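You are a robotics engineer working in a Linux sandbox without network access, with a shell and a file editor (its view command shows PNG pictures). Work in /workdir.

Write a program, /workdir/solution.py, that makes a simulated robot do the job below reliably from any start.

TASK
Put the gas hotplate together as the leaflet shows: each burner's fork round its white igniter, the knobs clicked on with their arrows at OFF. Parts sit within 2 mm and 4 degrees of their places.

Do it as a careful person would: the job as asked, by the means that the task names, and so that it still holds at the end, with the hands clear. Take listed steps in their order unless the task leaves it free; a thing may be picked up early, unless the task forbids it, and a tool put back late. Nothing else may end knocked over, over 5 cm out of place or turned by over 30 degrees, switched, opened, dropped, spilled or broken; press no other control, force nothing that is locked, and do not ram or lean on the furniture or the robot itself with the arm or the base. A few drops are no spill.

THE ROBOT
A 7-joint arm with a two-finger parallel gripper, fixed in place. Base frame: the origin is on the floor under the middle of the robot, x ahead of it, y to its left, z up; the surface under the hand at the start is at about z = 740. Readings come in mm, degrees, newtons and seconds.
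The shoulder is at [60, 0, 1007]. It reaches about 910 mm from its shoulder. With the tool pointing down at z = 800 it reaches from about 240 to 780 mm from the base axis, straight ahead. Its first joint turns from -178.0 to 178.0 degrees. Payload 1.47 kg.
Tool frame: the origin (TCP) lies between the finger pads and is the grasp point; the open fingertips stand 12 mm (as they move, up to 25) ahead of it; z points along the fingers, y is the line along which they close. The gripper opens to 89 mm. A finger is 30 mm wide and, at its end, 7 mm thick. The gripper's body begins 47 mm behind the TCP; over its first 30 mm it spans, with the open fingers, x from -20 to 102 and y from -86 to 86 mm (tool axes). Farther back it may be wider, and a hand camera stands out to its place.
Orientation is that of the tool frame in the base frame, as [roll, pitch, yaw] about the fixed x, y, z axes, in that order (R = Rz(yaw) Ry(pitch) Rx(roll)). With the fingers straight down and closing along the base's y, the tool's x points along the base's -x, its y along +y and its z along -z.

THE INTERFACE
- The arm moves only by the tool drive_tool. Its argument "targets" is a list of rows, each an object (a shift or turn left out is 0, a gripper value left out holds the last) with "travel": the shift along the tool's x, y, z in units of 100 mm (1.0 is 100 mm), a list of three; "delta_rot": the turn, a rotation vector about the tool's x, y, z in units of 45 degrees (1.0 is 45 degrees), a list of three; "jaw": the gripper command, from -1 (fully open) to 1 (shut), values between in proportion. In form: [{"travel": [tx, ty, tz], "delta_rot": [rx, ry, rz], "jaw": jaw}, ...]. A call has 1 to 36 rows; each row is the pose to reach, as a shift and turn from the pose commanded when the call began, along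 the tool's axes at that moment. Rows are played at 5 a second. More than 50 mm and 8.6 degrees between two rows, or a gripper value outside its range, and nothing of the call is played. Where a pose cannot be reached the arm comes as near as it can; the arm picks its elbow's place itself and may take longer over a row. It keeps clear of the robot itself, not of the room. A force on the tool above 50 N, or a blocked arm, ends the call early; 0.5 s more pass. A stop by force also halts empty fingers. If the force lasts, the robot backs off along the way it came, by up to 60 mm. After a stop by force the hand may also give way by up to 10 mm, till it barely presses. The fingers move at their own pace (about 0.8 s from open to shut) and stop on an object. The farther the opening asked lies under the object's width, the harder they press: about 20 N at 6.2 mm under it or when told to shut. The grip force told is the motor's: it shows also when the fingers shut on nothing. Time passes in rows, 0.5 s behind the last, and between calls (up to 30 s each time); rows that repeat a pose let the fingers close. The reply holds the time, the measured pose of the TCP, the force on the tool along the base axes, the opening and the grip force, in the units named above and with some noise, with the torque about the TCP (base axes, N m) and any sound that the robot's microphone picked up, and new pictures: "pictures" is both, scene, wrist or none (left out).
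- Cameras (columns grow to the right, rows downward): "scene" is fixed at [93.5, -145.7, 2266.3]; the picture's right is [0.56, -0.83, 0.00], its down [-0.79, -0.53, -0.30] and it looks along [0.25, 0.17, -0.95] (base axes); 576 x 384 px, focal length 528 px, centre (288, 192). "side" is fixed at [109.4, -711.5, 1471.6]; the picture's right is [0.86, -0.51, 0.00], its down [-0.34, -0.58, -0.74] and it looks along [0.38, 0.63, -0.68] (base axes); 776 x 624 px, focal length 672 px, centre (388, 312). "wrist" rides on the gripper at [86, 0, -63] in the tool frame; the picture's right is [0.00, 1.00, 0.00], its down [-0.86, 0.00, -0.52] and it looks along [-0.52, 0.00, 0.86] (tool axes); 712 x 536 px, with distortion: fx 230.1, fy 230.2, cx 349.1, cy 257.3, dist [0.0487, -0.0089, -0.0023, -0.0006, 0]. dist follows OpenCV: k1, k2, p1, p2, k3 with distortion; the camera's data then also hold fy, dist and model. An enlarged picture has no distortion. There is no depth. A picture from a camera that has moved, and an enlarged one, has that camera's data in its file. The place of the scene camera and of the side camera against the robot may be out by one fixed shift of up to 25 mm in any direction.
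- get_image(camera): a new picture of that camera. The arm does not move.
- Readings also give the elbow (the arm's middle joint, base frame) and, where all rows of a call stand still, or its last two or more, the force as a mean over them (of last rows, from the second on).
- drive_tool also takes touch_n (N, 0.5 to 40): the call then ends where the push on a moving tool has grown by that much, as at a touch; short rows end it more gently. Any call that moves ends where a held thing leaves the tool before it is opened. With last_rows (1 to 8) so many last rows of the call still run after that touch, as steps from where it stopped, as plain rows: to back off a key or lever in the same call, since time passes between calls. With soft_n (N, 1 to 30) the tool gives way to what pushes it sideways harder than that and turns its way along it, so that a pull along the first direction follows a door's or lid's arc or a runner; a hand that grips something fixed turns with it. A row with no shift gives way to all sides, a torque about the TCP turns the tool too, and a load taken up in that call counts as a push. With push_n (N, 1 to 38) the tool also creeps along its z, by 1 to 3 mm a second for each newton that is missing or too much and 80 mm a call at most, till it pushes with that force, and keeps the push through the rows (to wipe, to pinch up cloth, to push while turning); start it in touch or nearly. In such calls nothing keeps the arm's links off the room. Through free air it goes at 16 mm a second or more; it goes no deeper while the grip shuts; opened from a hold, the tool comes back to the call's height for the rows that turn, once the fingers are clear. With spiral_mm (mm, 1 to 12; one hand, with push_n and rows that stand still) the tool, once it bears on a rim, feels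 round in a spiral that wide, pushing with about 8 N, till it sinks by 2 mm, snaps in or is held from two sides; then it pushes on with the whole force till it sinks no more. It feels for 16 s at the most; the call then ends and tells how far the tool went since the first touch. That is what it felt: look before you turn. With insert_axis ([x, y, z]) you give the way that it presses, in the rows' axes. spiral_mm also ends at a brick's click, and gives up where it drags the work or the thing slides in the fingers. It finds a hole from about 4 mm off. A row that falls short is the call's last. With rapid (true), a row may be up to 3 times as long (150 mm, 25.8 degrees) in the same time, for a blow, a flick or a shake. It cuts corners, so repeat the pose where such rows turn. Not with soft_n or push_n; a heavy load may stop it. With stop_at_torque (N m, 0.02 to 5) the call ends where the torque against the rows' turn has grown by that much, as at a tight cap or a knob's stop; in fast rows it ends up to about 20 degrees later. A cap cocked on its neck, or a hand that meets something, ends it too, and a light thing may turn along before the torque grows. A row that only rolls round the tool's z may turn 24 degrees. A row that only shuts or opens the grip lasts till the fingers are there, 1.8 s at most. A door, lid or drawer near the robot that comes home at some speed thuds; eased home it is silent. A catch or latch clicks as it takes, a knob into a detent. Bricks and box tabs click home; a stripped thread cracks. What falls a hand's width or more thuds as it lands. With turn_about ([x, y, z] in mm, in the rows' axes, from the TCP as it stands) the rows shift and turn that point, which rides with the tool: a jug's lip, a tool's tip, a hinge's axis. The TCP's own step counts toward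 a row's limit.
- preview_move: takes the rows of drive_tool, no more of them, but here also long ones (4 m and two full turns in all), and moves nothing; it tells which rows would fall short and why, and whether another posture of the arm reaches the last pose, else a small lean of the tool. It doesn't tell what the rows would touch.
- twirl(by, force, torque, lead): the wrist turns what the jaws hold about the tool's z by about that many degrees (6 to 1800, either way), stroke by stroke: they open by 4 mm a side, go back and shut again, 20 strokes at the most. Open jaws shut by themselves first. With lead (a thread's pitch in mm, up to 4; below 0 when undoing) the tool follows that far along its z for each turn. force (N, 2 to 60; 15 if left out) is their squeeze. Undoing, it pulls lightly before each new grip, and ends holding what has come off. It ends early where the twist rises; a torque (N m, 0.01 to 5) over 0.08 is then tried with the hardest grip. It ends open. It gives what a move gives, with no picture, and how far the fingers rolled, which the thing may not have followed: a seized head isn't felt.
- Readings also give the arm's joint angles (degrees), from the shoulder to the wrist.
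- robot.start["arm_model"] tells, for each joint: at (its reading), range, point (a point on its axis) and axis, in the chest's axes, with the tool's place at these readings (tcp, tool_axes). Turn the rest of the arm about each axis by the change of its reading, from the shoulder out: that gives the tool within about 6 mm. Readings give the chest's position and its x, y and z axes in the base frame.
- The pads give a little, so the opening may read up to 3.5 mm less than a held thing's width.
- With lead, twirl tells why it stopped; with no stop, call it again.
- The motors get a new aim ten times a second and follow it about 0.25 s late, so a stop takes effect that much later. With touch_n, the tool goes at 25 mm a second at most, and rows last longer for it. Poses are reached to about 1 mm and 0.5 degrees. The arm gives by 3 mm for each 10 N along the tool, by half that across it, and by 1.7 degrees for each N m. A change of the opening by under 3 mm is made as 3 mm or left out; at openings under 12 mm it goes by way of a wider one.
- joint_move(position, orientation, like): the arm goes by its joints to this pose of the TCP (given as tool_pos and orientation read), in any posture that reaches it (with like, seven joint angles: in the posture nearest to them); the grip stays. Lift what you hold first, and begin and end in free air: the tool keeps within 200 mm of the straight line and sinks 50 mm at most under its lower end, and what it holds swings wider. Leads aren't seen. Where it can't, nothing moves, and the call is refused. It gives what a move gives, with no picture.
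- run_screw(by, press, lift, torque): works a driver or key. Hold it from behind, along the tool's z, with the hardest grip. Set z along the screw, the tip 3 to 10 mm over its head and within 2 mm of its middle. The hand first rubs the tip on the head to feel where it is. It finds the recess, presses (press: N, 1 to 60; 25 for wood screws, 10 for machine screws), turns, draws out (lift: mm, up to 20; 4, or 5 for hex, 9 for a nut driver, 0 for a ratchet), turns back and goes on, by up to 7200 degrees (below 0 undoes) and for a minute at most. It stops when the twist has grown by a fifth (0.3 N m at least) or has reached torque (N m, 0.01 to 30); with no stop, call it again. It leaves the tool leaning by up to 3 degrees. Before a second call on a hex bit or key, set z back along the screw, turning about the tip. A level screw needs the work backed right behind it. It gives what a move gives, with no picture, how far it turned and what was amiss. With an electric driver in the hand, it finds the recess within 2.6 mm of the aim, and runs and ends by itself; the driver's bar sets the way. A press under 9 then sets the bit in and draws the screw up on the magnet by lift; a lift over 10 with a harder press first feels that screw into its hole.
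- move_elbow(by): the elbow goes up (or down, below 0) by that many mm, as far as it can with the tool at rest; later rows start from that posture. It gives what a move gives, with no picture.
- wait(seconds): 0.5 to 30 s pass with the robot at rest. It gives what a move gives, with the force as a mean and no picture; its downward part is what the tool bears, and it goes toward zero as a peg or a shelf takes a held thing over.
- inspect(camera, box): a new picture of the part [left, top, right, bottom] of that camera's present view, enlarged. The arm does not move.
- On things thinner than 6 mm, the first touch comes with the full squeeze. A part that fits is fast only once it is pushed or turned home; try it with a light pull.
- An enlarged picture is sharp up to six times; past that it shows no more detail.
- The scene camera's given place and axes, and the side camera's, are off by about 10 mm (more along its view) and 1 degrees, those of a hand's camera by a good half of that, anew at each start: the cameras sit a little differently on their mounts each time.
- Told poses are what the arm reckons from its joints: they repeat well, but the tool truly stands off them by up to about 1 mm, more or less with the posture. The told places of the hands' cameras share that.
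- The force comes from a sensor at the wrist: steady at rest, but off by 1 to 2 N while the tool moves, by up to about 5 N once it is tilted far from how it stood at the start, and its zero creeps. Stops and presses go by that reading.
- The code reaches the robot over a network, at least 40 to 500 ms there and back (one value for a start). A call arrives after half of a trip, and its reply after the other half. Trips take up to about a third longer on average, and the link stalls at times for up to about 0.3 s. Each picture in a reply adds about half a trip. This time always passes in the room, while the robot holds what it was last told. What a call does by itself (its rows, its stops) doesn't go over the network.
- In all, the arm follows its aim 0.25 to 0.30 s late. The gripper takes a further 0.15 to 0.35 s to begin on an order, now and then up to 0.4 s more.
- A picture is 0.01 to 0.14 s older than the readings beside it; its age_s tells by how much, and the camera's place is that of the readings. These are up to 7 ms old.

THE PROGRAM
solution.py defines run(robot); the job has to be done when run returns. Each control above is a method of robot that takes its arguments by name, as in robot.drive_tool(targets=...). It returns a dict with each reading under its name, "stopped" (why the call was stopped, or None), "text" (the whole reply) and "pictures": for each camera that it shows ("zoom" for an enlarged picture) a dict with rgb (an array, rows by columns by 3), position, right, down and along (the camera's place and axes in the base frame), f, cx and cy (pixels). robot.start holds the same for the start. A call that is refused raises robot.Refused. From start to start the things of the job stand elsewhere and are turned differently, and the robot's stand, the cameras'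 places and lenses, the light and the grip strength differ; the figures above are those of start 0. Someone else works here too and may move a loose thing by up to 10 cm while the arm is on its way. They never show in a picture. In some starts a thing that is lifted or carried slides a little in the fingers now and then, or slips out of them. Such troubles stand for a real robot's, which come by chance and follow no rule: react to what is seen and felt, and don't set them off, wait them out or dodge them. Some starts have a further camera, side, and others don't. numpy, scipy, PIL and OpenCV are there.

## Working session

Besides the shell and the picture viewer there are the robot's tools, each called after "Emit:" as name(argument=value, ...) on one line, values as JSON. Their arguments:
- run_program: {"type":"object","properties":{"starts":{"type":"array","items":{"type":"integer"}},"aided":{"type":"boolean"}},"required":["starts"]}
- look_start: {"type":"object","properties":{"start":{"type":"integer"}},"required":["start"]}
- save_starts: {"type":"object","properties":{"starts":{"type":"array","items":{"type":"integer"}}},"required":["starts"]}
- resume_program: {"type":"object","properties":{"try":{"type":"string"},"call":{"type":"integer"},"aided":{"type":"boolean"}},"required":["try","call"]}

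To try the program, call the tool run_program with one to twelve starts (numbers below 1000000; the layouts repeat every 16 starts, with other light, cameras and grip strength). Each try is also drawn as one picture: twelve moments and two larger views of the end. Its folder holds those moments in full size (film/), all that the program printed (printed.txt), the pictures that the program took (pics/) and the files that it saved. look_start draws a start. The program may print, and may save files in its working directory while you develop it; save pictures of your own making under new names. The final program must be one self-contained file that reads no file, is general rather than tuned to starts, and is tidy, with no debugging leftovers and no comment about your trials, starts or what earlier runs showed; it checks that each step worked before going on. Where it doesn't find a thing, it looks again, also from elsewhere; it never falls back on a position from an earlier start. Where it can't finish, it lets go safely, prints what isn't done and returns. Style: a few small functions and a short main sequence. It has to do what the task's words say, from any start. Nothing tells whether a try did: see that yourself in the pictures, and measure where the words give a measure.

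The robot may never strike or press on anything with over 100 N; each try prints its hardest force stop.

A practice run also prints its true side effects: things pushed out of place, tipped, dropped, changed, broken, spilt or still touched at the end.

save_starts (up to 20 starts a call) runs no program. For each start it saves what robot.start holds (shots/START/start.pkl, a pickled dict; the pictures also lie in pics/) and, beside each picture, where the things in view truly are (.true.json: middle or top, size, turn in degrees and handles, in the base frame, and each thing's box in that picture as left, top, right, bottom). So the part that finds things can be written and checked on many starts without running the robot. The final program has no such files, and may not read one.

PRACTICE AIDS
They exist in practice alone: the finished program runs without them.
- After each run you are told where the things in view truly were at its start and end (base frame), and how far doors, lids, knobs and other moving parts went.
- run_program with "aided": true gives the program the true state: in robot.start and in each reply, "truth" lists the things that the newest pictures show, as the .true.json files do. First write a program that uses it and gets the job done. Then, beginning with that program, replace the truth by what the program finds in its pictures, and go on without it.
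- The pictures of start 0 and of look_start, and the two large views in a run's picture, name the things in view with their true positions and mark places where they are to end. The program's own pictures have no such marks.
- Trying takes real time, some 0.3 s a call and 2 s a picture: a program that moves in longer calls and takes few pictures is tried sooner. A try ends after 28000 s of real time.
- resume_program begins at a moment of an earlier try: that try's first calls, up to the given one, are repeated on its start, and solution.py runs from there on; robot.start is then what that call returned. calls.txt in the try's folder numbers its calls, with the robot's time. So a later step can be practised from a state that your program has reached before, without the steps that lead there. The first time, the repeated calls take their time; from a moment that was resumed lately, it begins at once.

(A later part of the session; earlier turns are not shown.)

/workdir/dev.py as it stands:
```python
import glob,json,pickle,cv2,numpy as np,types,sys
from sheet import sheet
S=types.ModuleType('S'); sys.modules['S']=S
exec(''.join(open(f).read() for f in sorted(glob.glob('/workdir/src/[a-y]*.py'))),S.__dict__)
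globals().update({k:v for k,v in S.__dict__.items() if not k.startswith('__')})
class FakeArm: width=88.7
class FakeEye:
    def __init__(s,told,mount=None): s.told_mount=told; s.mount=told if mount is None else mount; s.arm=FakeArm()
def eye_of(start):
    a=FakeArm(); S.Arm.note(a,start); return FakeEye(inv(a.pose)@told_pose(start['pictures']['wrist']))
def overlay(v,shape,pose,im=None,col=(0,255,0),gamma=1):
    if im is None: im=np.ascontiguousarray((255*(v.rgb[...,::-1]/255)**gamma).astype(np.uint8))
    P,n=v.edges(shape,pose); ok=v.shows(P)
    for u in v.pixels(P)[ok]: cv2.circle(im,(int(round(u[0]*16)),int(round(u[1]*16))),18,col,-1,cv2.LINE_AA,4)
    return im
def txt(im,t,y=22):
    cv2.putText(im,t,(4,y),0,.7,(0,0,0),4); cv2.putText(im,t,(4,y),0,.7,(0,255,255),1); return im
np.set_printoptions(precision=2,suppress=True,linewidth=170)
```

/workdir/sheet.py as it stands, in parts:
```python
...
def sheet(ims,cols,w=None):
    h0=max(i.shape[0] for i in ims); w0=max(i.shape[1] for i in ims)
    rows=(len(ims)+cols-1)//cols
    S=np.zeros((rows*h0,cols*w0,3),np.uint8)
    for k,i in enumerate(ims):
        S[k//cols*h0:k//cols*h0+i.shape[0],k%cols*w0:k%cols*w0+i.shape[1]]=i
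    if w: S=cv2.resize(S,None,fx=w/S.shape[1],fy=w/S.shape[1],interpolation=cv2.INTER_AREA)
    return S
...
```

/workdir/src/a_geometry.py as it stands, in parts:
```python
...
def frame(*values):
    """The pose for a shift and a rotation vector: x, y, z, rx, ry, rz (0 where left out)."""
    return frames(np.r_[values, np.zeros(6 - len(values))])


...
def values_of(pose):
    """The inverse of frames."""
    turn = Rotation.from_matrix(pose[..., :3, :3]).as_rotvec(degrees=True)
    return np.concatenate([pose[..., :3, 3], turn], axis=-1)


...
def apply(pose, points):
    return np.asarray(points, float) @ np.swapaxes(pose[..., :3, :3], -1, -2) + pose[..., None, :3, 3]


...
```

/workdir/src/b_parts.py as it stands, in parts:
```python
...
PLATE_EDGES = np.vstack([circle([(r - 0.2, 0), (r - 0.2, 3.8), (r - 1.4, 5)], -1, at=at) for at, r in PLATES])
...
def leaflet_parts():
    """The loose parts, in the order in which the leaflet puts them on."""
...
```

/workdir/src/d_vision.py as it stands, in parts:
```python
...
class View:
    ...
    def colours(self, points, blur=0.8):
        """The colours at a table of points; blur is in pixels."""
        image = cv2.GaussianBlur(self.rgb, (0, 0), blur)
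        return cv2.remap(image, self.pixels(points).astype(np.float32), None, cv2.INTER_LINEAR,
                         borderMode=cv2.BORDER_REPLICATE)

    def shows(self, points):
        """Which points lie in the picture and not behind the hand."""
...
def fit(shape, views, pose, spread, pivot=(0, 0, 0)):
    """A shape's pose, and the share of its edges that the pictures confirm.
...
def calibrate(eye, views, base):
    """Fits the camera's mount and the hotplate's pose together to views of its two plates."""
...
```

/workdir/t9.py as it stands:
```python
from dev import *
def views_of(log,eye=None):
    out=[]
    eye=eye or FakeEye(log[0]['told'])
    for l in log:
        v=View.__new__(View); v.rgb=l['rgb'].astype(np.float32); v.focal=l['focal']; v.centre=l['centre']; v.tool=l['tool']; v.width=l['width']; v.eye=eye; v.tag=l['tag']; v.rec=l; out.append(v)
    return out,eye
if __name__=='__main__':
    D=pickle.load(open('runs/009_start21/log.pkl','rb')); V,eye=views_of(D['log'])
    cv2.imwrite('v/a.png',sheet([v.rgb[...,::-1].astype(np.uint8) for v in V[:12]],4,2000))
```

Emit:
run_program(starts=[18,19,20,22,25,29,30,43], aided=true)

```text
start 18: the program ran to its end; ended at 36 s after 27 calls; force stops 0; side effects: none; picture: runs/010_start18/film.png
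truly, at the start (base frame, mm): hotplate base middle [419.0, 110.0, 789.0], turned -89.0 degrees; large drip ring middle [457.0, 499.0, 747.0], turned -109.0 degrees; large burner body middle [706.0, 320.0, 756.0], turned -87.0 degrees; large flame ring middle [676.0, 198.0, 748.0], turned -98.0 degrees; black ring cap middle [686.0, -33.0, 747.0], turned -158.0 degrees; inner flame crown middle [408.0, 671.0, 750.0], turned -67.0 degrees; inner burner disc middle [301.0, 614.0, 747.0], turned -25.0 degrees; large grate middle [737.0, 534.0, 774.0], turned -121.0 degrees; small drip ring middle [348.0, -218.0, 747.0], turned -81.0 degrees; small burner body middle [723.0, -167.0, 755.0], turned -175.0 degrees; small flame ring middle [727.0, -333.0, 748.0], turned 114.0 degrees; small burner disc middle [515.0, -421.0, 747.0], turned 78.0 degrees; small grate middle [570.0, -232.0, 774.0], turned -87.0 degrees; red gas knob middle [311.0, -341.0, 754.0], turned -103.0 degrees; red gas knob middle [418.0, -437.0, 754.0], turned 29.0 degrees; red gas knob middle [429.0, -347.0, 754.0], turned 104.0 degrees
truly, at the end (base frame, mm): hotplate base middle [419.0, 110.0, 789.0], turned -89.0 degrees; large drip ring middle [457.0, 499.0, 747.0], turned -109.0 degrees; large burner body middle [706.0, 320.0, 756.0], turned -87.0 degrees; large flame ring middle [676.0, 198.0, 748.0], turned -98.0 degrees; black ring cap middle [686.0, -33.0, 747.0], turned -158.0 degrees; inner flame crown middle [408.0, 671.0, 750.0], turned -67.0 degrees; inner burner disc middle [301.0, 614.0, 747.0], turned -25.0 degrees; large grate middle [737.0, 534.0, 774.0], turned -121.0 degrees; small drip ring middle [348.0, -218.0, 747.0], turned -81.0 degrees; small burner body middle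 [723.0, -167.0, 755.0], turned -175.0 degrees; small flame ring middle [727.0, -333.0, 748.0], turned 114.0 degrees; small burner disc middle [515.0, -421.0, 747.0], turned 78.0 degrees; small grate middle [570.0, -232.0, 774.0], turned -87.0 degrees; red gas knob middle [311.0, -341.0, 754.0], turned -103.0 degrees; red gas knob middle [418.0, -437.0, 754.0], turned 29.0 degrees; red gas knob middle [429.0, -347.0, 754.0], turned 104.0 degrees

start 19: the program ran to its end; ended at 48 s after 27 calls; force stops 0; side effects: none; picture: runs/010_start19/film.png
truly, at the start (base frame, mm): hotplate base middle [436.0, 80.0, 789.0], turned -91.0 degrees; large drip ring middle [375.0, 462.0, 747.0], turned -120.0 degrees; large burner body middle [699.0, 301.0, 756.0], turned -67.0 degrees; large flame ring middle [687.0, 102.0, 748.0], turned -89.0 degrees; black ring cap middle [695.0, -30.0, 747.0], turned -85.0 degrees; inner flame crown middle [431.0, 628.0, 750.0], turned 170.0 degrees; inner burner disc middle [304.0, 662.0, 747.0], turned 22.0 degrees; large grate middle [648.0, 533.0, 774.0], turned -65.0 degrees; small drip ring middle [445.0, -269.0, 747.0], turned -91.0 degrees; small burner body middle [652.0, -290.0, 755.0], turned -97.0 degrees; small flame ring middle [751.0, -386.0, 748.0], turned 16.0 degrees; small burner disc middle [807.0, -119.0, 747.0], turned 161.0 degrees; small grate middle [589.0, -460.0, 774.0], turned -98.0 degrees; red gas knob middle [348.0, -395.0, 754.0], turned 71.0 degrees; red gas knob middle [356.0, -485.0, 754.0], turned 45.0 degrees; red gas knob middle [439.0, -383.0, 754.0], turned -42.0 degrees
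truly, at the end (base frame, mm): hotplate base middle [436.0, 80.0, 789.0], turned -91.0 degrees; large drip ring middle [375.0, 462.0, 747.0], turned -120.0 degrees; large burner body middle [699.0, 301.0, 756.0], turned -67.0 degrees; large flame ring middle [687.0, 102.0, 748.0], turned -89.0 degrees; black ring cap middle [695.0, -30.0, 747.0], turned -85.0 degrees; inner flame crown middle [431.0, 628.0, 750.0], turned 170.0 degrees; inner burner disc middle [304.0, 662.0, 747.0], turned 22.0 degrees; large grate middle [648.0, 533.0, 774.0], turned -65.0 degrees; small drip ring middle [445.0, -269.0, 747.0], turned -91.0 degrees; small burner body middle [652.0, -290.0, 755.0], turned -97.0 degrees; small flame ring middle [751.0, -386.0, 748.0], turned 16.0 degrees; small burner disc middle [807.0, -119.0, 747.0], turned 161.0 degrees; small grate middle [589.0, -460.0, 774.0], turned -98.0 degrees; red gas knob middle [348.0, -395.0, 754.0], turned 71.0 degrees; red gas knob middle [356.0, -485.0, 754.0], turned 45.0 degrees; red gas knob middle [439.0, -383.0, 754.0], turned -42.0 degrees

start 20: the program ran to its end; ended at 38 s after 27 calls; force stops 0; side effects: none; picture: runs/010_start20/film.png
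truly, at the start (base frame, mm): hotplate base middle [439.0, 85.0, 789.0], turned -91.0 degrees; large drip ring middle [378.0, 445.0, 747.0], turned -77.0 degrees; large burner body middle [694.0, 253.0, 756.0], turned -65.0 degrees; large flame ring middle [701.0, 114.0, 748.0], turned -87.0 degrees; black ring cap middle [720.0, -60.0, 747.0], turned 88.0 degrees; inner flame crown middle [422.0, 663.0, 750.0], turned 89.0 degrees; inner burner disc middle [393.0, 590.0, 747.0], turned -91.0 degrees; large grate middle [672.0, 486.0, 774.0], turned -133.0 degrees; small drip ring middle [364.0, -250.0, 747.0], turned -108.0 degrees; small burner body middle [722.0, -280.0, 755.0], turned -34.0 degrees; small flame ring middle [804.0, -185.0, 748.0], turned -61.0 degrees; small burner disc middle [710.0, -411.0, 747.0], turned -5.0 degrees; small grate middle [558.0, -265.0, 774.0], turned -97.0 degrees; red gas knob middle [350.0, -389.0, 754.0], turned -178.0 degrees; red gas knob middle [377.0, -516.0, 754.0], turned 49.0 degrees; red gas knob middle [456.0, -444.0, 754.0], turned -26.0 degrees
truly, at the end (base frame, mm): hotplate base middle [439.0, 85.0, 789.0], turned -91.0 degrees; large drip ring middle [378.0, 445.0, 747.0], turned -77.0 degrees; large burner body middle [694.0, 253.0, 756.0], turned -65.0 degrees; large flame ring middle [701.0, 114.0, 748.0], turned -87.0 degrees; black ring cap middle [720.0, -60.0, 747.0], turned 88.0 degrees; inner flame crown middle [422.0, 663.0, 750.0], turned 89.0 degrees; inner burner disc middle [393.0, 590.0, 747.0], turned -91.0 degrees; large grate middle [672.0, 486.0, 774.0], turned -133.0 degrees; small drip ring middle [364.0, -250.0, 747.0], turned -108.0 degrees; small burner body middle [722.0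, -280.0, 755.0], turned -34.0 degrees; small flame ring middle [804.0, -185.0, 748.0], turned -61.0 degrees; small burner disc middle [710.0, -411.0, 747.0], turned -5.0 degrees; small grate middle [558.0, -265.0, 774.0], turned -97.0 degrees; red gas knob middle [350.0, -389.0, 754.0], turned -178.0 degrees; red gas knob middle [377.0, -516.0, 754.0], turned 49.0 degrees; red gas knob middle [456.0, -444.0, 754.0], turned -26.0 degrees

start 22: the program ran to its end; ended at 41 s after 27 calls; force stops 0; side effects: none; picture: runs/010_start22/film.png
truly, at the start (base frame, mm): hotplate base middle [425.0, 22.0, 789.0], turned -88.0 degrees; large drip ring middle [360.0, 376.0, 747.0], turned -91.0 degrees; large burner body middle [724.0, 208.0, 756.0], turned 118.0 degrees; large flame ring middle [669.0, 71.0, 748.0], turned -91.0 degrees; black ring cap middle [725.0, -76.0, 747.0], turned -125.0 degrees; inner flame crown middle [535.0, 560.0, 750.0], turned 15.0 degrees; inner burner disc middle [384.0, 575.0, 747.0], turned 157.0 degrees; large grate middle [634.0, 406.0, 774.0], turned -175.0 degrees; small drip ring middle [328.0, -322.0, 747.0], turned -102.0 degrees; small burner body middle [677.0, -252.0, 755.0], turned -111.0 degrees; small flame ring middle [458.0, -306.0, 748.0], turned -13.0 degrees; small burner disc middle [823.0, -329.0, 747.0], turned -126.0 degrees; small grate middle [614.0, -469.0, 774.0], turned -1.0 degrees; red gas knob middle [364.0, -458.0, 754.0], turned -37.0 degrees; red gas knob middle [385.0, -525.0, 754.0], turned -46.0 degrees; red gas knob middle [451.0, -439.0, 754.0], turned -115.0 degrees
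truly, at the end (base frame, mm): hotplate base middle [425.0, 22.0, 789.0], turned -88.0 degrees; large drip ring middle [360.0, 376.0, 747.0], turned -91.0 degrees; large burner body middle [724.0, 208.0, 756.0], turned 118.0 degrees; large flame ring middle [669.0, 71.0, 748.0], turned -91.0 degrees; black ring cap middle [725.0, -76.0, 747.0], turned -125.0 degrees; inner flame crown middle [535.0, 560.0, 750.0], turned 15.0 degrees; inner burner disc middle [384.0, 575.0, 747.0], turned 157.0 degrees; large grate middle [634.0, 406.0, 774.0], turned -175.0 degrees; small drip ring middle [328.0, -322.0, 747.0], turned -102.0 degrees; small burner body middle [677.0, -252.0, 755.0], turned -111.0 degrees; small flame ring middle [458.0, -306.0, 748.0], turned -13.0 degrees; small burner disc middle [823.0, -329.0, 747.0], turned -126.0 degrees; small grate middle [614.0, -469.0, 774.0], turned -1.0 degrees; red gas knob middle [364.0, -458.0, 754.0], turned -37.0 degrees; red gas knob middle [385.0, -525.0, 754.0], turned -46.0 degrees; red gas knob middle [451.0, -439.0, 754.0], turned -115.0 degrees

start 25: the program ran to its end; ended at 41 s after 27 calls; force stops 0; side effects: none; picture: runs/010_start25/film.png
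truly, at the start (base frame, mm): hotplate base middle [446.0, 70.0, 789.0], turned -90.0 degrees; large drip ring middle [352.0, 416.0, 747.0], turned -82.0 degrees; large burner body middle [720.0, 270.0, 756.0], turned -15.0 degrees; large flame ring middle [690.0, 126.0, 748.0], turned -82.0 degrees; black ring cap middle [709.0, -16.0, 747.0], turned -151.0 degrees; inner flame crown middle [440.0, 592.0, 750.0], turned -121.0 degrees; inner burner disc middle [341.0, 659.0, 747.0], turned -62.0 degrees; large grate middle [734.0, 474.0, 774.0], turned -98.0 degrees; small drip ring middle [342.0, -268.0, 747.0], turned -82.0 degrees; small burner body middle [746.0, -226.0, 755.0], turned 145.0 degrees; small flame ring middle [853.0, -227.0, 748.0], turned -143.0 degrees; small burner disc middle [691.0, -417.0, 747.0], turned -90.0 degrees; small grate middle [542.0, -275.0, 774.0], turned -87.0 degrees; red gas knob middle [385.0, -390.0, 754.0], turned -90.0 degrees; red gas knob middle [323.0, -495.0, 754.0], turned 162.0 degrees; red gas knob middle [420.0, -513.0, 754.0], turned 130.0 degrees
truly, at the end (base frame, mm): hotplate base middle [446.0, 70.0, 789.0], turned -90.0 degrees; large drip ring middle [352.0, 416.0, 747.0], turned -82.0 degrees; large burner body middle [720.0, 270.0, 756.0], turned -15.0 degrees; large flame ring middle [690.0, 126.0, 748.0], turned -82.0 degrees; black ring cap middle [709.0, -16.0, 747.0], turned -151.0 degrees; inner flame crown middle [440.0, 592.0, 750.0], turned -121.0 degrees; inner burner disc middle [341.0, 659.0, 747.0], turned -62.0 degrees; large grate middle [734.0, 474.0, 774.0], turned -98.0 degrees; small drip ring middle [342.0, -268.0, 747.0], turned -82.0 degrees; small burner body middle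 [746.0, -226.0, 755.0], turned 145.0 degrees; small flame ring middle [853.0, -227.0, 748.0], turned -143.0 degrees; small burner disc middle [691.0, -417.0, 747.0], turned -90.0 degrees; small grate middle [542.0, -275.0, 774.0], turned -87.0 degrees; red gas knob middle [385.0, -390.0, 754.0], turned -90.0 degrees; red gas knob middle [323.0, -495.0, 754.0], turned 162.0 degrees; red gas knob middle [420.0, -513.0, 754.0], turned 130.0 degrees

start 29: the program ran to its end; ended at 37 s after 27 calls; force stops 0; side effects: none; picture: runs/010_start29/film.png
truly, at the start (base frame, mm): hotplate base middle [473.0, 37.0, 789.0], turned -90.0 degrees; large drip ring middle [454.0, 384.0, 747.0], turned -98.0 degrees; large burner body middle [742.0, 205.0, 756.0], turned -53.0 degrees; large flame ring middle [738.0, 67.0, 748.0], turned -91.0 degrees; black ring cap middle [785.0, -59.0, 747.0], turned 75.0 degrees; inner flame crown middle [313.0, 327.0, 750.0], turned 144.0 degrees; inner burner disc middle [485.0, 543.0, 747.0], turned 45.0 degrees; large grate middle [706.0, 505.0, 774.0], turned -74.0 degrees; small drip ring middle [394.0, -338.0, 747.0], turned -91.0 degrees; small burner body middle [748.0, -177.0, 755.0], turned 83.0 degrees; small flame ring middle [767.0, -264.0, 748.0], turned 2.0 degrees; small burner disc middle [807.0, -403.0, 747.0], turned -60.0 degrees; small grate middle [595.0, -370.0, 774.0], turned -106.0 degrees; red gas knob middle [305.0, -516.0, 754.0], turned 64.0 degrees; red gas knob middle [416.0, -478.0, 754.0], turned 83.0 degrees; red gas knob middle [430.0, -565.0, 754.0], turned -167.0 degrees
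truly, at the end (base frame, mm): hotplate base middle [473.0, 37.0, 789.0], turned -90.0 degrees; large drip ring middle [454.0, 384.0, 747.0], turned -98.0 degrees; large burner body middle [742.0, 205.0, 756.0], turned -53.0 degrees; large flame ring middle [738.0, 67.0, 748.0], turned -91.0 degrees; black ring cap middle [785.0, -59.0, 747.0], turned 75.0 degrees; inner flame crown middle [313.0, 327.0, 750.0], turned 144.0 degrees; inner burner disc middle [485.0, 543.0, 747.0], turned 45.0 degrees; large grate middle [706.0, 505.0, 774.0], turned -74.0 degrees; small drip ring middle [394.0, -338.0, 747.0], turned -91.0 degrees; small burner body middle [748.0, -177.0, 755.0], turned 83.0 degrees; small flame ring middle [767.0, -264.0, 748.0], turned 2.0 degrees; small burner disc middle [807.0, -403.0, 747.0], turned -60.0 degrees; small grate middle [595.0, -370.0, 774.0], turned -106.0 degrees; red gas knob middle [305.0, -516.0, 754.0], turned 64.0 degrees; red gas knob middle [416.0, -478.0, 754.0], turned 83.0 degrees; red gas knob middle [430.0, -565.0, 754.0], turned -167.0 degrees

start 30: the program ran to its end; ended at 41 s after 27 calls; force stops 0; side effects: none; picture: runs/010_start30/film.png
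truly, at the start (base frame, mm): hotplate base middle [433.0, 69.0, 789.0], turned -89.0 degrees; large drip ring middle [400.0, 447.0, 747.0], turned -99.0 degrees; large burner body middle [743.0, 239.0, 756.0], turned 92.0 degrees; large flame ring middle [675.0, 114.0, 748.0], turned -97.0 degrees; black ring cap middle [731.0, -9.0, 747.0], turned -88.0 degrees; inner flame crown middle [418.0, 669.0, 750.0], turned 144.0 degrees; inner burner disc middle [381.0, 599.0, 747.0], turned 136.0 degrees; large grate middle [666.0, 524.0, 774.0], turned -167.0 degrees; small drip ring middle [482.0, -473.0, 747.0], turned -179.0 degrees; small burner body middle [709.0, -233.0, 755.0], turned 100.0 degrees; small flame ring middle [718.0, -134.0, 748.0], turned -48.0 degrees; small burner disc middle [641.0, -463.0, 747.0], turned 89.0 degrees; small grate middle [560.0, -301.0, 774.0], turned -92.0 degrees; red gas knob middle [289.0, -485.0, 754.0], turned 12.0 degrees; red gas knob middle [370.0, -297.0, 754.0], turned 77.0 degrees; red gas knob middle [437.0, -323.0, 754.0], turned -113.0 degrees
truly, at the end (base frame, mm): hotplate base middle [433.0, 69.0, 789.0], turned -89.0 degrees; large drip ring middle [400.0, 447.0, 747.0], turned -99.0 degrees; large burner body middle [743.0, 239.0, 756.0], turned 92.0 degrees; large flame ring middle [675.0, 114.0, 748.0], turned -97.0 degrees; black ring cap middle [731.0, -9.0, 747.0], turned -88.0 degrees; inner flame crown middle [418.0, 669.0, 750.0], turned 144.0 degrees; inner burner disc middle [381.0, 599.0, 747.0], turned 136.0 degrees; large grate middle [666.0, 524.0, 774.0], turned -167.0 degrees; small drip ring middle [482.0, -473.0, 747.0], turned -179.0 degrees; small burner body middle [709.0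, -233.0, 755.0], turned 100.0 degrees; small flame ring middle [718.0, -134.0, 748.0], turned -48.0 degrees; small burner disc middle [641.0, -463.0, 747.0], turned 89.0 degrees; small grate middle [560.0, -301.0, 774.0], turned -92.0 degrees; red gas knob middle [289.0, -485.0, 754.0], turned 12.0 degrees; red gas knob middle [370.0, -297.0, 754.0], turned 77.0 degrees; red gas knob middle [437.0, -323.0, 754.0], turned -113.0 degrees

start 43: the program ran to its end; ended at 41 s after 27 calls; force stops 0; side effects: none; picture: runs/010_start43/film.png
truly, at the start (base frame, mm): hotplate base middle [446.0, -30.0, 789.0], turned -90.0 degrees; large drip ring middle [310.0, 346.0, 747.0], turned -86.0 degrees; large burner body middle [719.0, 179.0, 756.0], turned -78.0 degrees; large flame ring middle [699.0, 33.0, 748.0], turned -84.0 degrees; black ring cap middle [693.0, -134.0, 747.0], turned -111.0 degrees; inner flame crown middle [300.0, 489.0, 750.0], turned -115.0 degrees; inner burner disc middle [523.0, 254.0, 747.0], turned 71.0 degrees; large grate middle [587.0, 426.0, 774.0], turned 10.0 degrees; small drip ring middle [357.0, -378.0, 747.0], turned -72.0 degrees; small burner body middle [696.0, -260.0, 755.0], turned -95.0 degrees; small flame ring middle [799.0, -424.0, 748.0], turned 83.0 degrees; small burner disc middle [710.0, -396.0, 747.0], turned 162.0 degrees; small grate middle [547.0, -373.0, 774.0], turned 90.0 degrees; red gas knob middle [374.0, -516.0, 754.0], turned 95.0 degrees; red gas knob middle [526.0, -497.0, 754.0], turned 22.0 degrees; red gas knob middle [437.0, -567.0, 754.0], turned -127.0 degrees
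truly, at the end (base frame, mm): hotplate base middle [446.0, -30.0, 789.0], turned -90.0 degrees; large drip ring middle [310.0, 346.0, 747.0], turned -86.0 degrees; large burner body middle [719.0, 179.0, 756.0], turned -78.0 degrees; large flame ring middle [699.0, 33.0, 748.0], turned -84.0 degrees; black ring cap middle [693.0, -134.0, 747.0], turned -111.0 degrees; inner flame crown middle [300.0, 489.0, 750.0], turned -115.0 degrees; inner burner disc middle [523.0, 254.0, 747.0], turned 71.0 degrees; large grate middle [587.0, 426.0, 774.0], turned 10.0 degrees; small drip ring middle [357.0, -378.0, 747.0], turned -72.0 degrees; small burner body middle [696.0, -260.0, 755.0], turned -95.0 degrees; small flame ring middle [799.0, -424.0, 748.0], turned 83.0 degrees; small burner disc middle [710.0, -396.0, 747.0], turned 162.0 degrees; small grate middle [547.0, -373.0, 774.0], turned 90.0 degrees; red gas knob middle [374.0, -516.0, 754.0], turned 95.0 degrees; red gas knob middle [526.0, -497.0, 754.0], turned 22.0 degrees; red gas knob middle [437.0, -567.0, 754.0], turned -127.0 degrees
```

View /workdir/v/a.png

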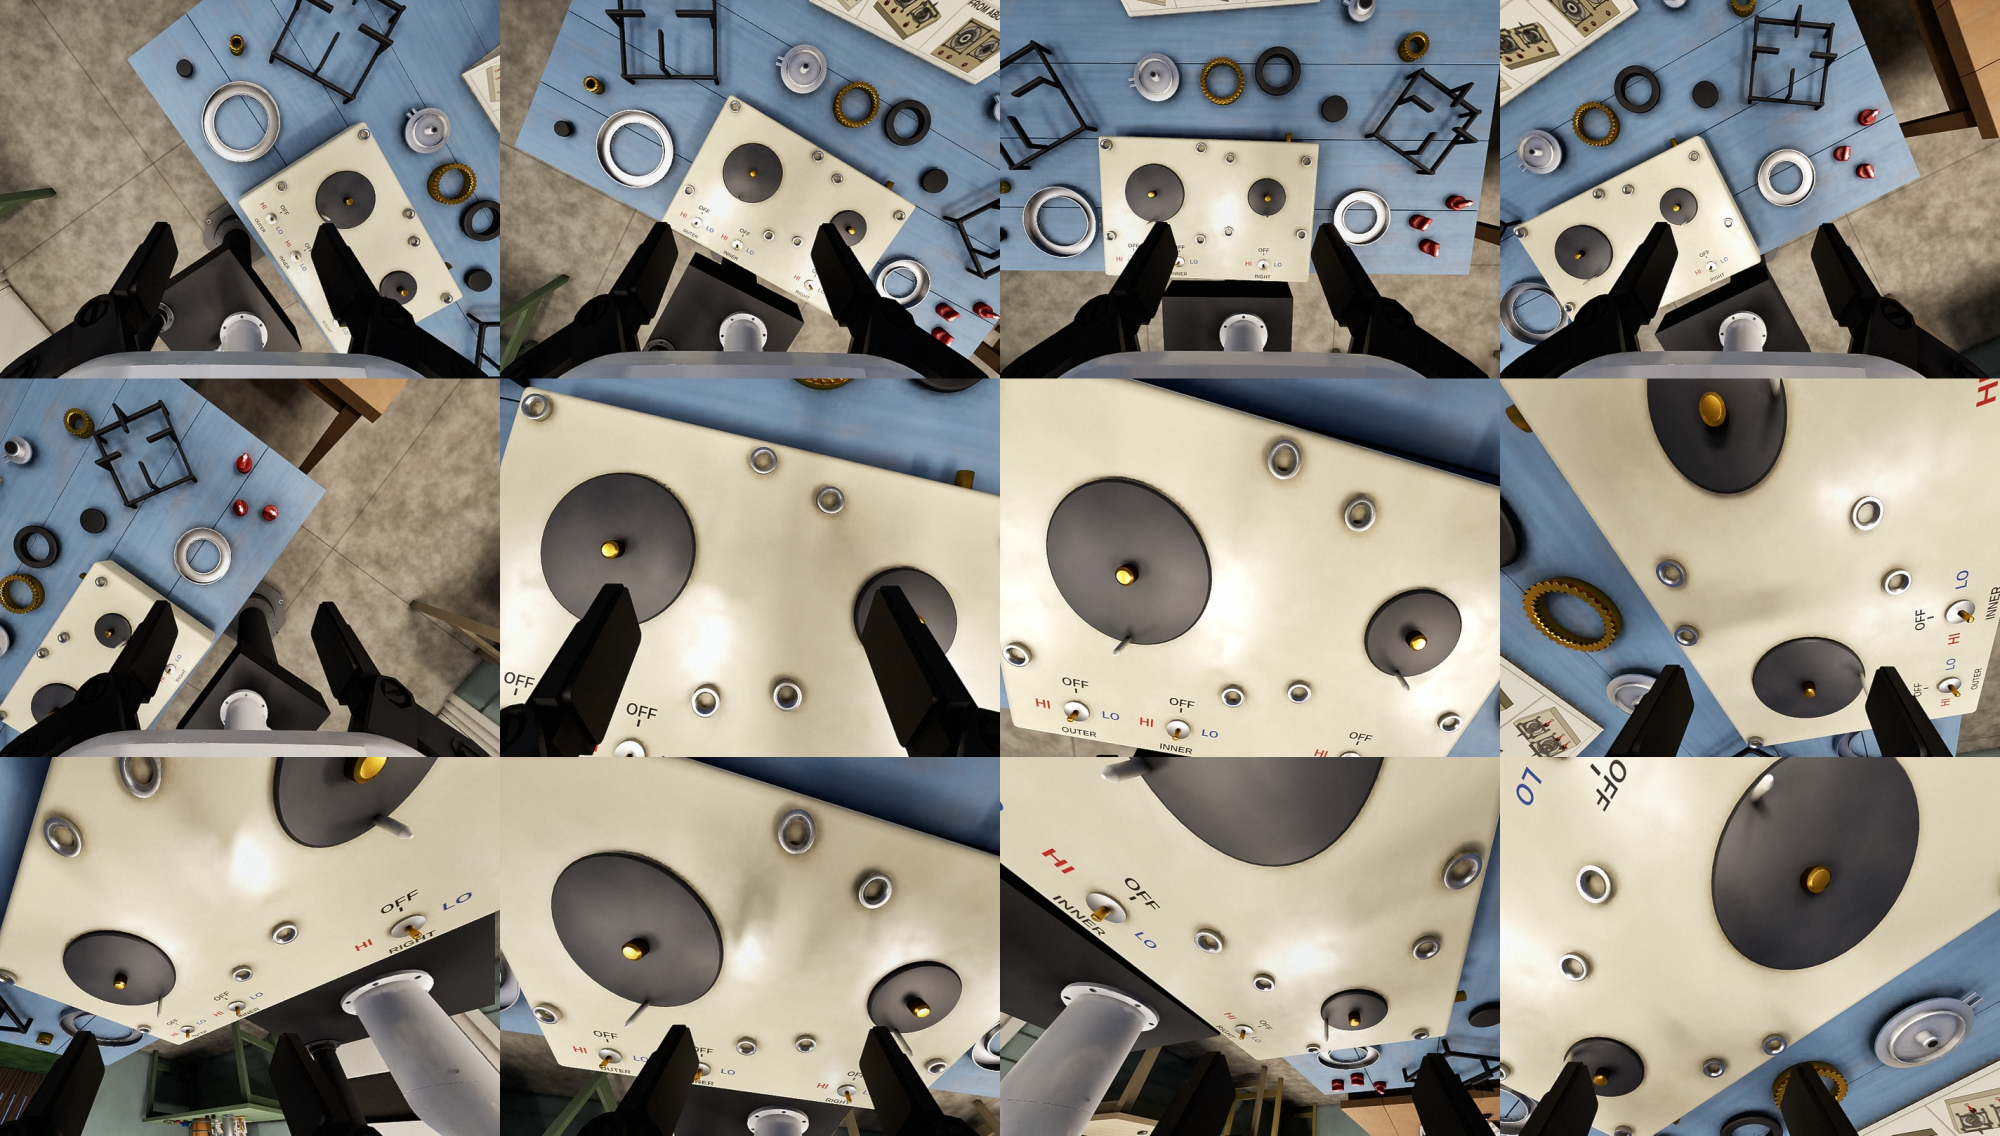

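```bash
cd /workdir; cat > t10.py <<'E'
from t9 import *
runs=sorted(glob.glob('runs/009_*/log.pkl')+glob.glob('runs/010_*/log.pkl'))
def load(f):
    D=pickle.load(open(f,'rb')); V,eye=views_of(D['log']); 
    b,q=calibrate(eye,[v for v in V if v.tag=='cal'],D['base']); return D,V,eye,b,q
if __name__=='__main__':
  ims=[]
  for f in runs:
    D,V,eye,b,q=load(f); m=eye.mount
    res=np.array([values_of(inv(b)@fit(PLATE_EDGES,[v],b,np.array([2,2,2,.01,.01,.3]))[0])[:3] for v in V if v.tag=='cal'])
    print(f[5:16],values_of(inv(D['base'])@b)[[0,1,2,5]],round(q,2),values_of(inv(eye.told_mount)@m),res.std(0))
    ims.append(V[1].rgb[...,::-1].astype(np.uint8))
  cv2.imwrite('v/a.png',sheet(ims,4,2000))
E
python t10.py
```

```text
009_start16 [-0.77  0.06 -0.07 -0.05] 0.97 [ 0.81  1.   -0.89 -0.47 -0.28 -0.82] [0.16 0.12 0.19]
009_start21 [ 0.21 -0.03 -0.    0.37] 0.97 [ 0.04 -1.02 -0.27  0.19 -0.15 -0.38] [0.2  0.17 0.14]
010_start18 [-0.57 -1.03 -0.1   0.06] 0.97 [ -1.     7.23 -12.13  -0.12  -0.45  -0.43] [0.22 0.35 0.28]
010_start19 [-0.94  0.06  0.01  0.19] 0.98 [ 2.45  1.42  2.35  0.11 -0.2  -0.09] [0.14 0.07 0.18]
010_start20 [-1.15  0.12 -0.97  0.78] 0.96 [-0.26  1.03 -1.94  0.01 -0.   -0.57] [0.24 0.19 0.21]
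010_start22 [-0.78 -0.75 -0.21 -0.39] 0.96 [ 9.06 -1.81 -8.25 -0.37 -0.17  0.38] [0.29 0.21 0.24]
010_start25 [-1.01 -1.46 -0.13 -0.01] 0.98 [-2.14 -3.67 -3.   -0.02  0.07  0.01] [0.2  0.11 0.14]
010_start29 [ 1.89 -1.28  0.8   0.06] 0.97 [ 2.15  2.88 -0.08  0.25  0.2   0.18] [0.13 0.14 0.17]
010_start30 [-1.07 -1.14  0.19 -0.23] 0.97 [  2.44   2.05 -10.36  -0.32   0.35   0.39] [0.14 0.16 0.15]
010_start43 [-1.64 -0.06 -0.66  0.  ] 0.97 [-0.47 -3.97  1.31  0.22 -0.11  0.17] [0.3  0.16 0.19]
```

View /workdir/v/a.png

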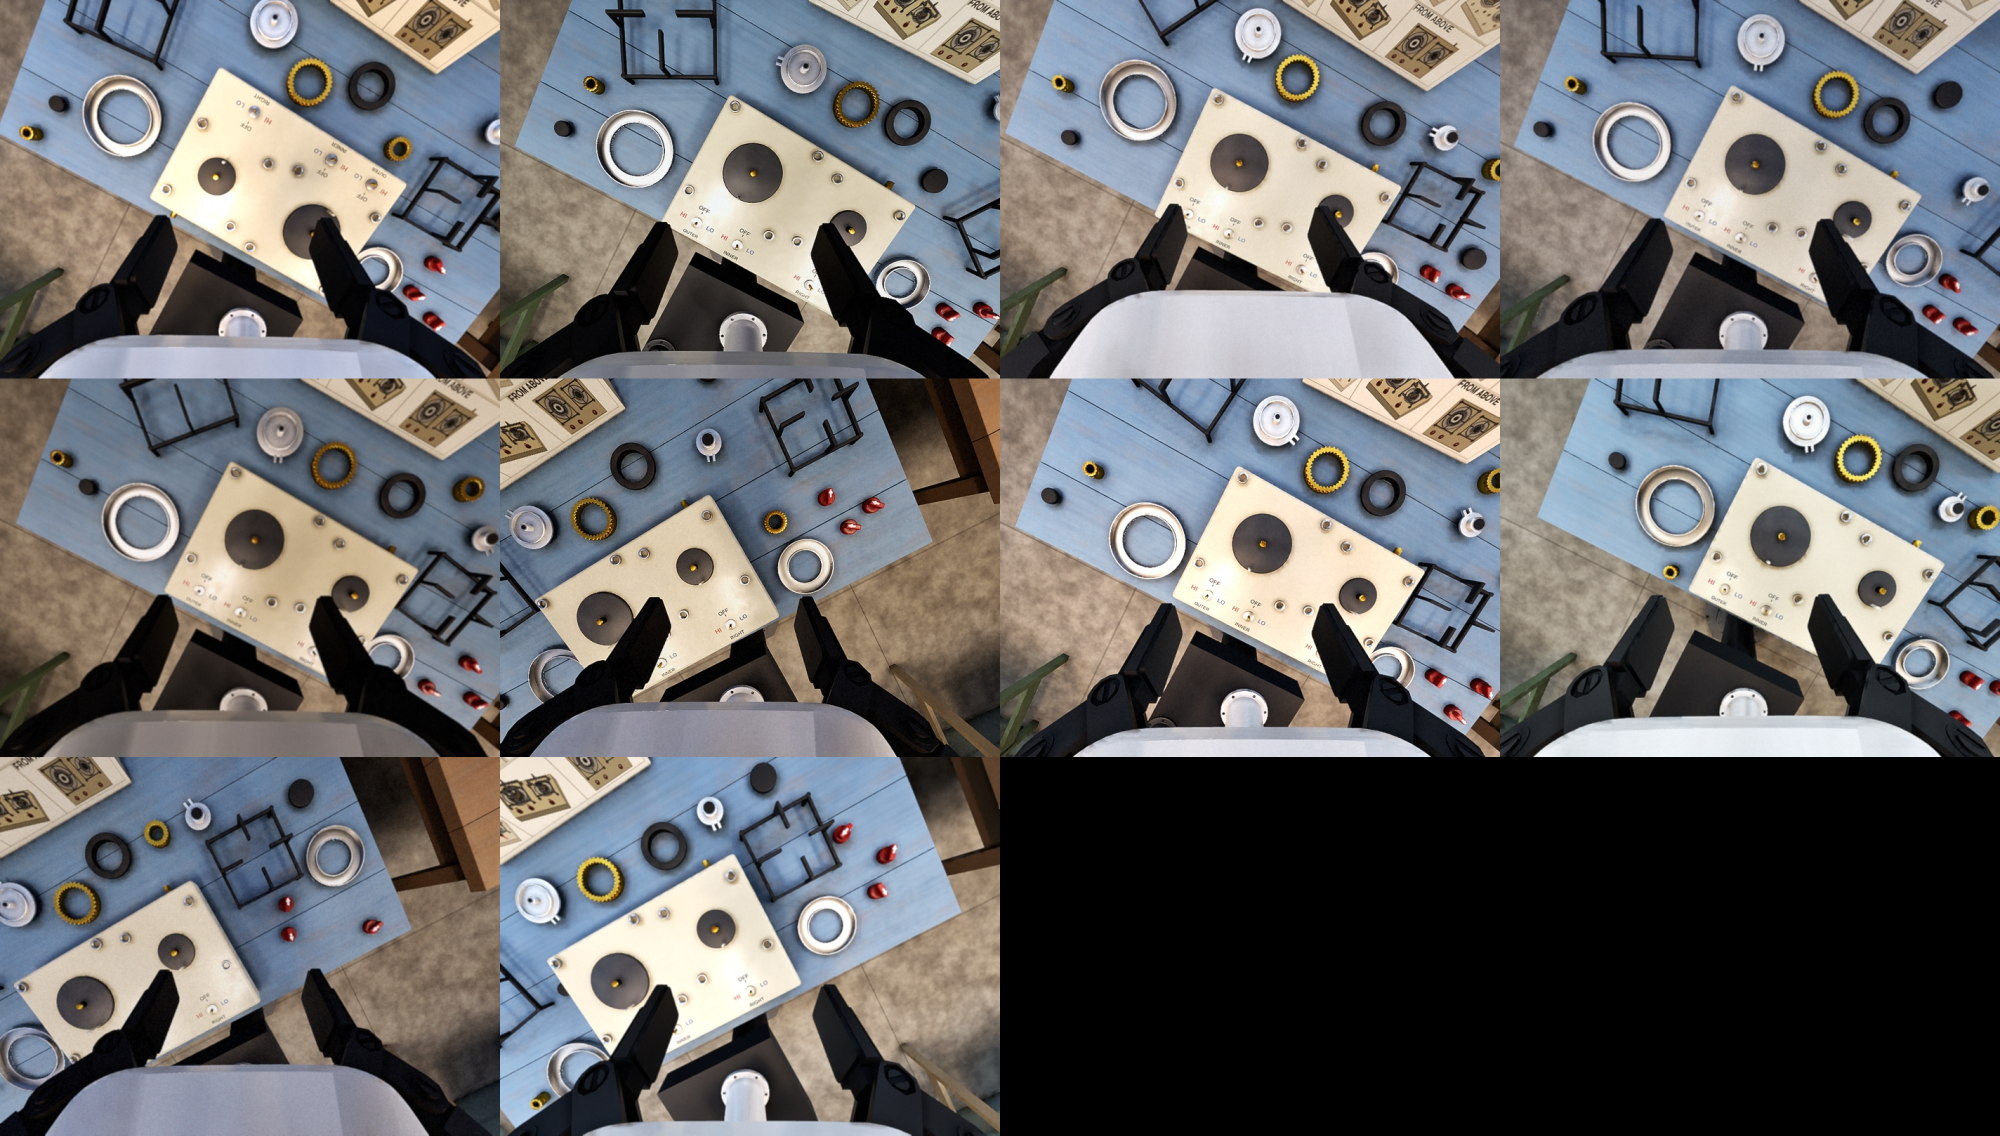

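```bash
cd /workdir; cat > t11.py <<'E'
from t10 import *
import collections
parts={p.name:p for p in leaflet_parts()}
st=collections.defaultdict(list); cache=[]
for f in runs:
    D,V,eye,b,q=load(f); print(values_of(eye.told_mount)[:3],eye.told_mount[:3,2],V[0].focal,len(D['truth']),end=' | ')
    for v in V[:5]:
        r,g,bl=np.moveaxis(v.rgb,2,0); tab=np.median(v.rgb[(bl-r>.25*bl)&(bl>60)],axis=0); st['tabrgb'].append(tab[None])
        def add(n,P):
            ok=v.shows(P)
            if ok.any(): st[n].append(v.colours(P[None])[0][ok]/tab)
        rs=np.random.default_rng(0); a=rs.uniform(0,6.283,200); u=np.c_[np.cos(a),np.sin(a)]
        for t in D['truth']:
            n=t['name']
            if n not in parts or 'grate' in n: continue
            p=parts[n]; P=frame(*t['centre'][:2],740,0,0,t['yaw'])
            if 'body' in n: P=P@frame(0,6)
            lo,hi=p.radii; lo=max(lo,22 if 'body' in n else 0); z=5 if 'drip' in n else 17.5 if 'body' in n else 13 if 'knob' in n else p.top
            add(p.colour,apply(P,np.c_[u*rs.uniform(lo+2,hi-2,(200,1)),np.full(200,z)]))
            add('round',apply(P,np.c_[u*rs.uniform(hi+8,hi+14,(200,1)),np.full(200,z)]))
        add('plate',apply(b,np.c_[u*rs.uniform(15,50,(200,1)),np.full(200,5)])); add('deck',apply(b,np.c_[u*rs.uniform(70,110,(200,1)),np.full(200,0)]))
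print()
print(np.percentile(np.vstack(st.pop('tabrgb')),[0,50,100],axis=0))
for n,L in st.items():
    c=np.vstack(L); R,G,B=(c*[.72,1,1.3]).T; pc=lambda x:np.percentile(x,[2,10,50,90,98])
    print('%-6s'%n,'G',pc(G),'blue',pc((B-R)/(B+R+.1)),'red',pc((R-G)/(R+G+.1)))
E
python t11.py
```

```text
[ 86.4  -0.9 -62.9] [-0.52  0.    0.86] 242.0 16 | [ 85.2  -0.3 -63.1] [-0.52 -0.    0.86] 242.0 16 | [ 86.8   1.  -62.9] [-0.52 -0.    0.86] 242.0 16 | [ 84.9    0.55 -62.7 ] [-0.52  0.    0.86] 242.0 16 | [ 85.08   0.5  -62.8 ] [-0.52  0.    0.86] 242.0 16 | [ 87.1   0.7 -62.8] [-0.52  0.    0.86] 242.0 16 | [ 86.4   1.  -63. ] [-0.52 -0.    0.86] 242.0 16 | [ 86.77  -1.2  -62.66] [-0.51  0.    0.86] 242.0 16 | [ 86.6   1.2 -62.9] [-0.52 -0.    0.86] 242.0 16 | [ 85.69   0.55 -62.95] [-0.52 -0.    0.86] 242.0 16 | 
[[ 89.  106.  125. ]
 [110.5 132.5 158.5]
 [141.  173.  203. ]]
steel  G [0.49 0.76 1.36 1.86 2.09] blue [-0.04 -0.    0.06  0.12  0.17] red [-0.09 -0.07 -0.04 -0.01  0.  ]
round  G [0.11 0.39 0.89 1.16 1.32] blue [-0.56  0.14  0.24  0.28  0.31] red [-0.17 -0.16 -0.13 -0.08  0.13]
white  G [0.5  1.01 1.43 1.63 1.73] blue [0.05 0.08 0.13 0.17 0.21] red [-0.11 -0.09 -0.07 -0.05 -0.03]
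brass  G [0.43 0.58 1.01 1.38 1.56] blue [-0.65 -0.56 -0.39 -0.17  0.01] red [-0.06 -0.03  0.03  0.09  0.12]
black  G [0.16 0.21 0.28 0.37 0.65] blue [-0.02  0.01  0.06  0.15  0.23] red [-0.12 -0.07 -0.02 -0.    0.01]
plate  G [0.35 0.4  0.52 0.76 0.87] blue [-0.04  0.    0.06  0.13  0.15] red [-0.07 -0.06 -0.02 -0.    0.01]
deck   G [1.43 1.49 1.62 1.85 1.96] blue [-0.03 -0.    0.03  0.07  0.09] red [-0.07 -0.06 -0.04 -0.03 -0.03]
red    G [0.02 0.04 0.24 1.16 1.69] blue [-0.79 -0.73 -0.5  -0.05  0.06] red [-0.02  0.08  0.48  0.72  0.77]
```

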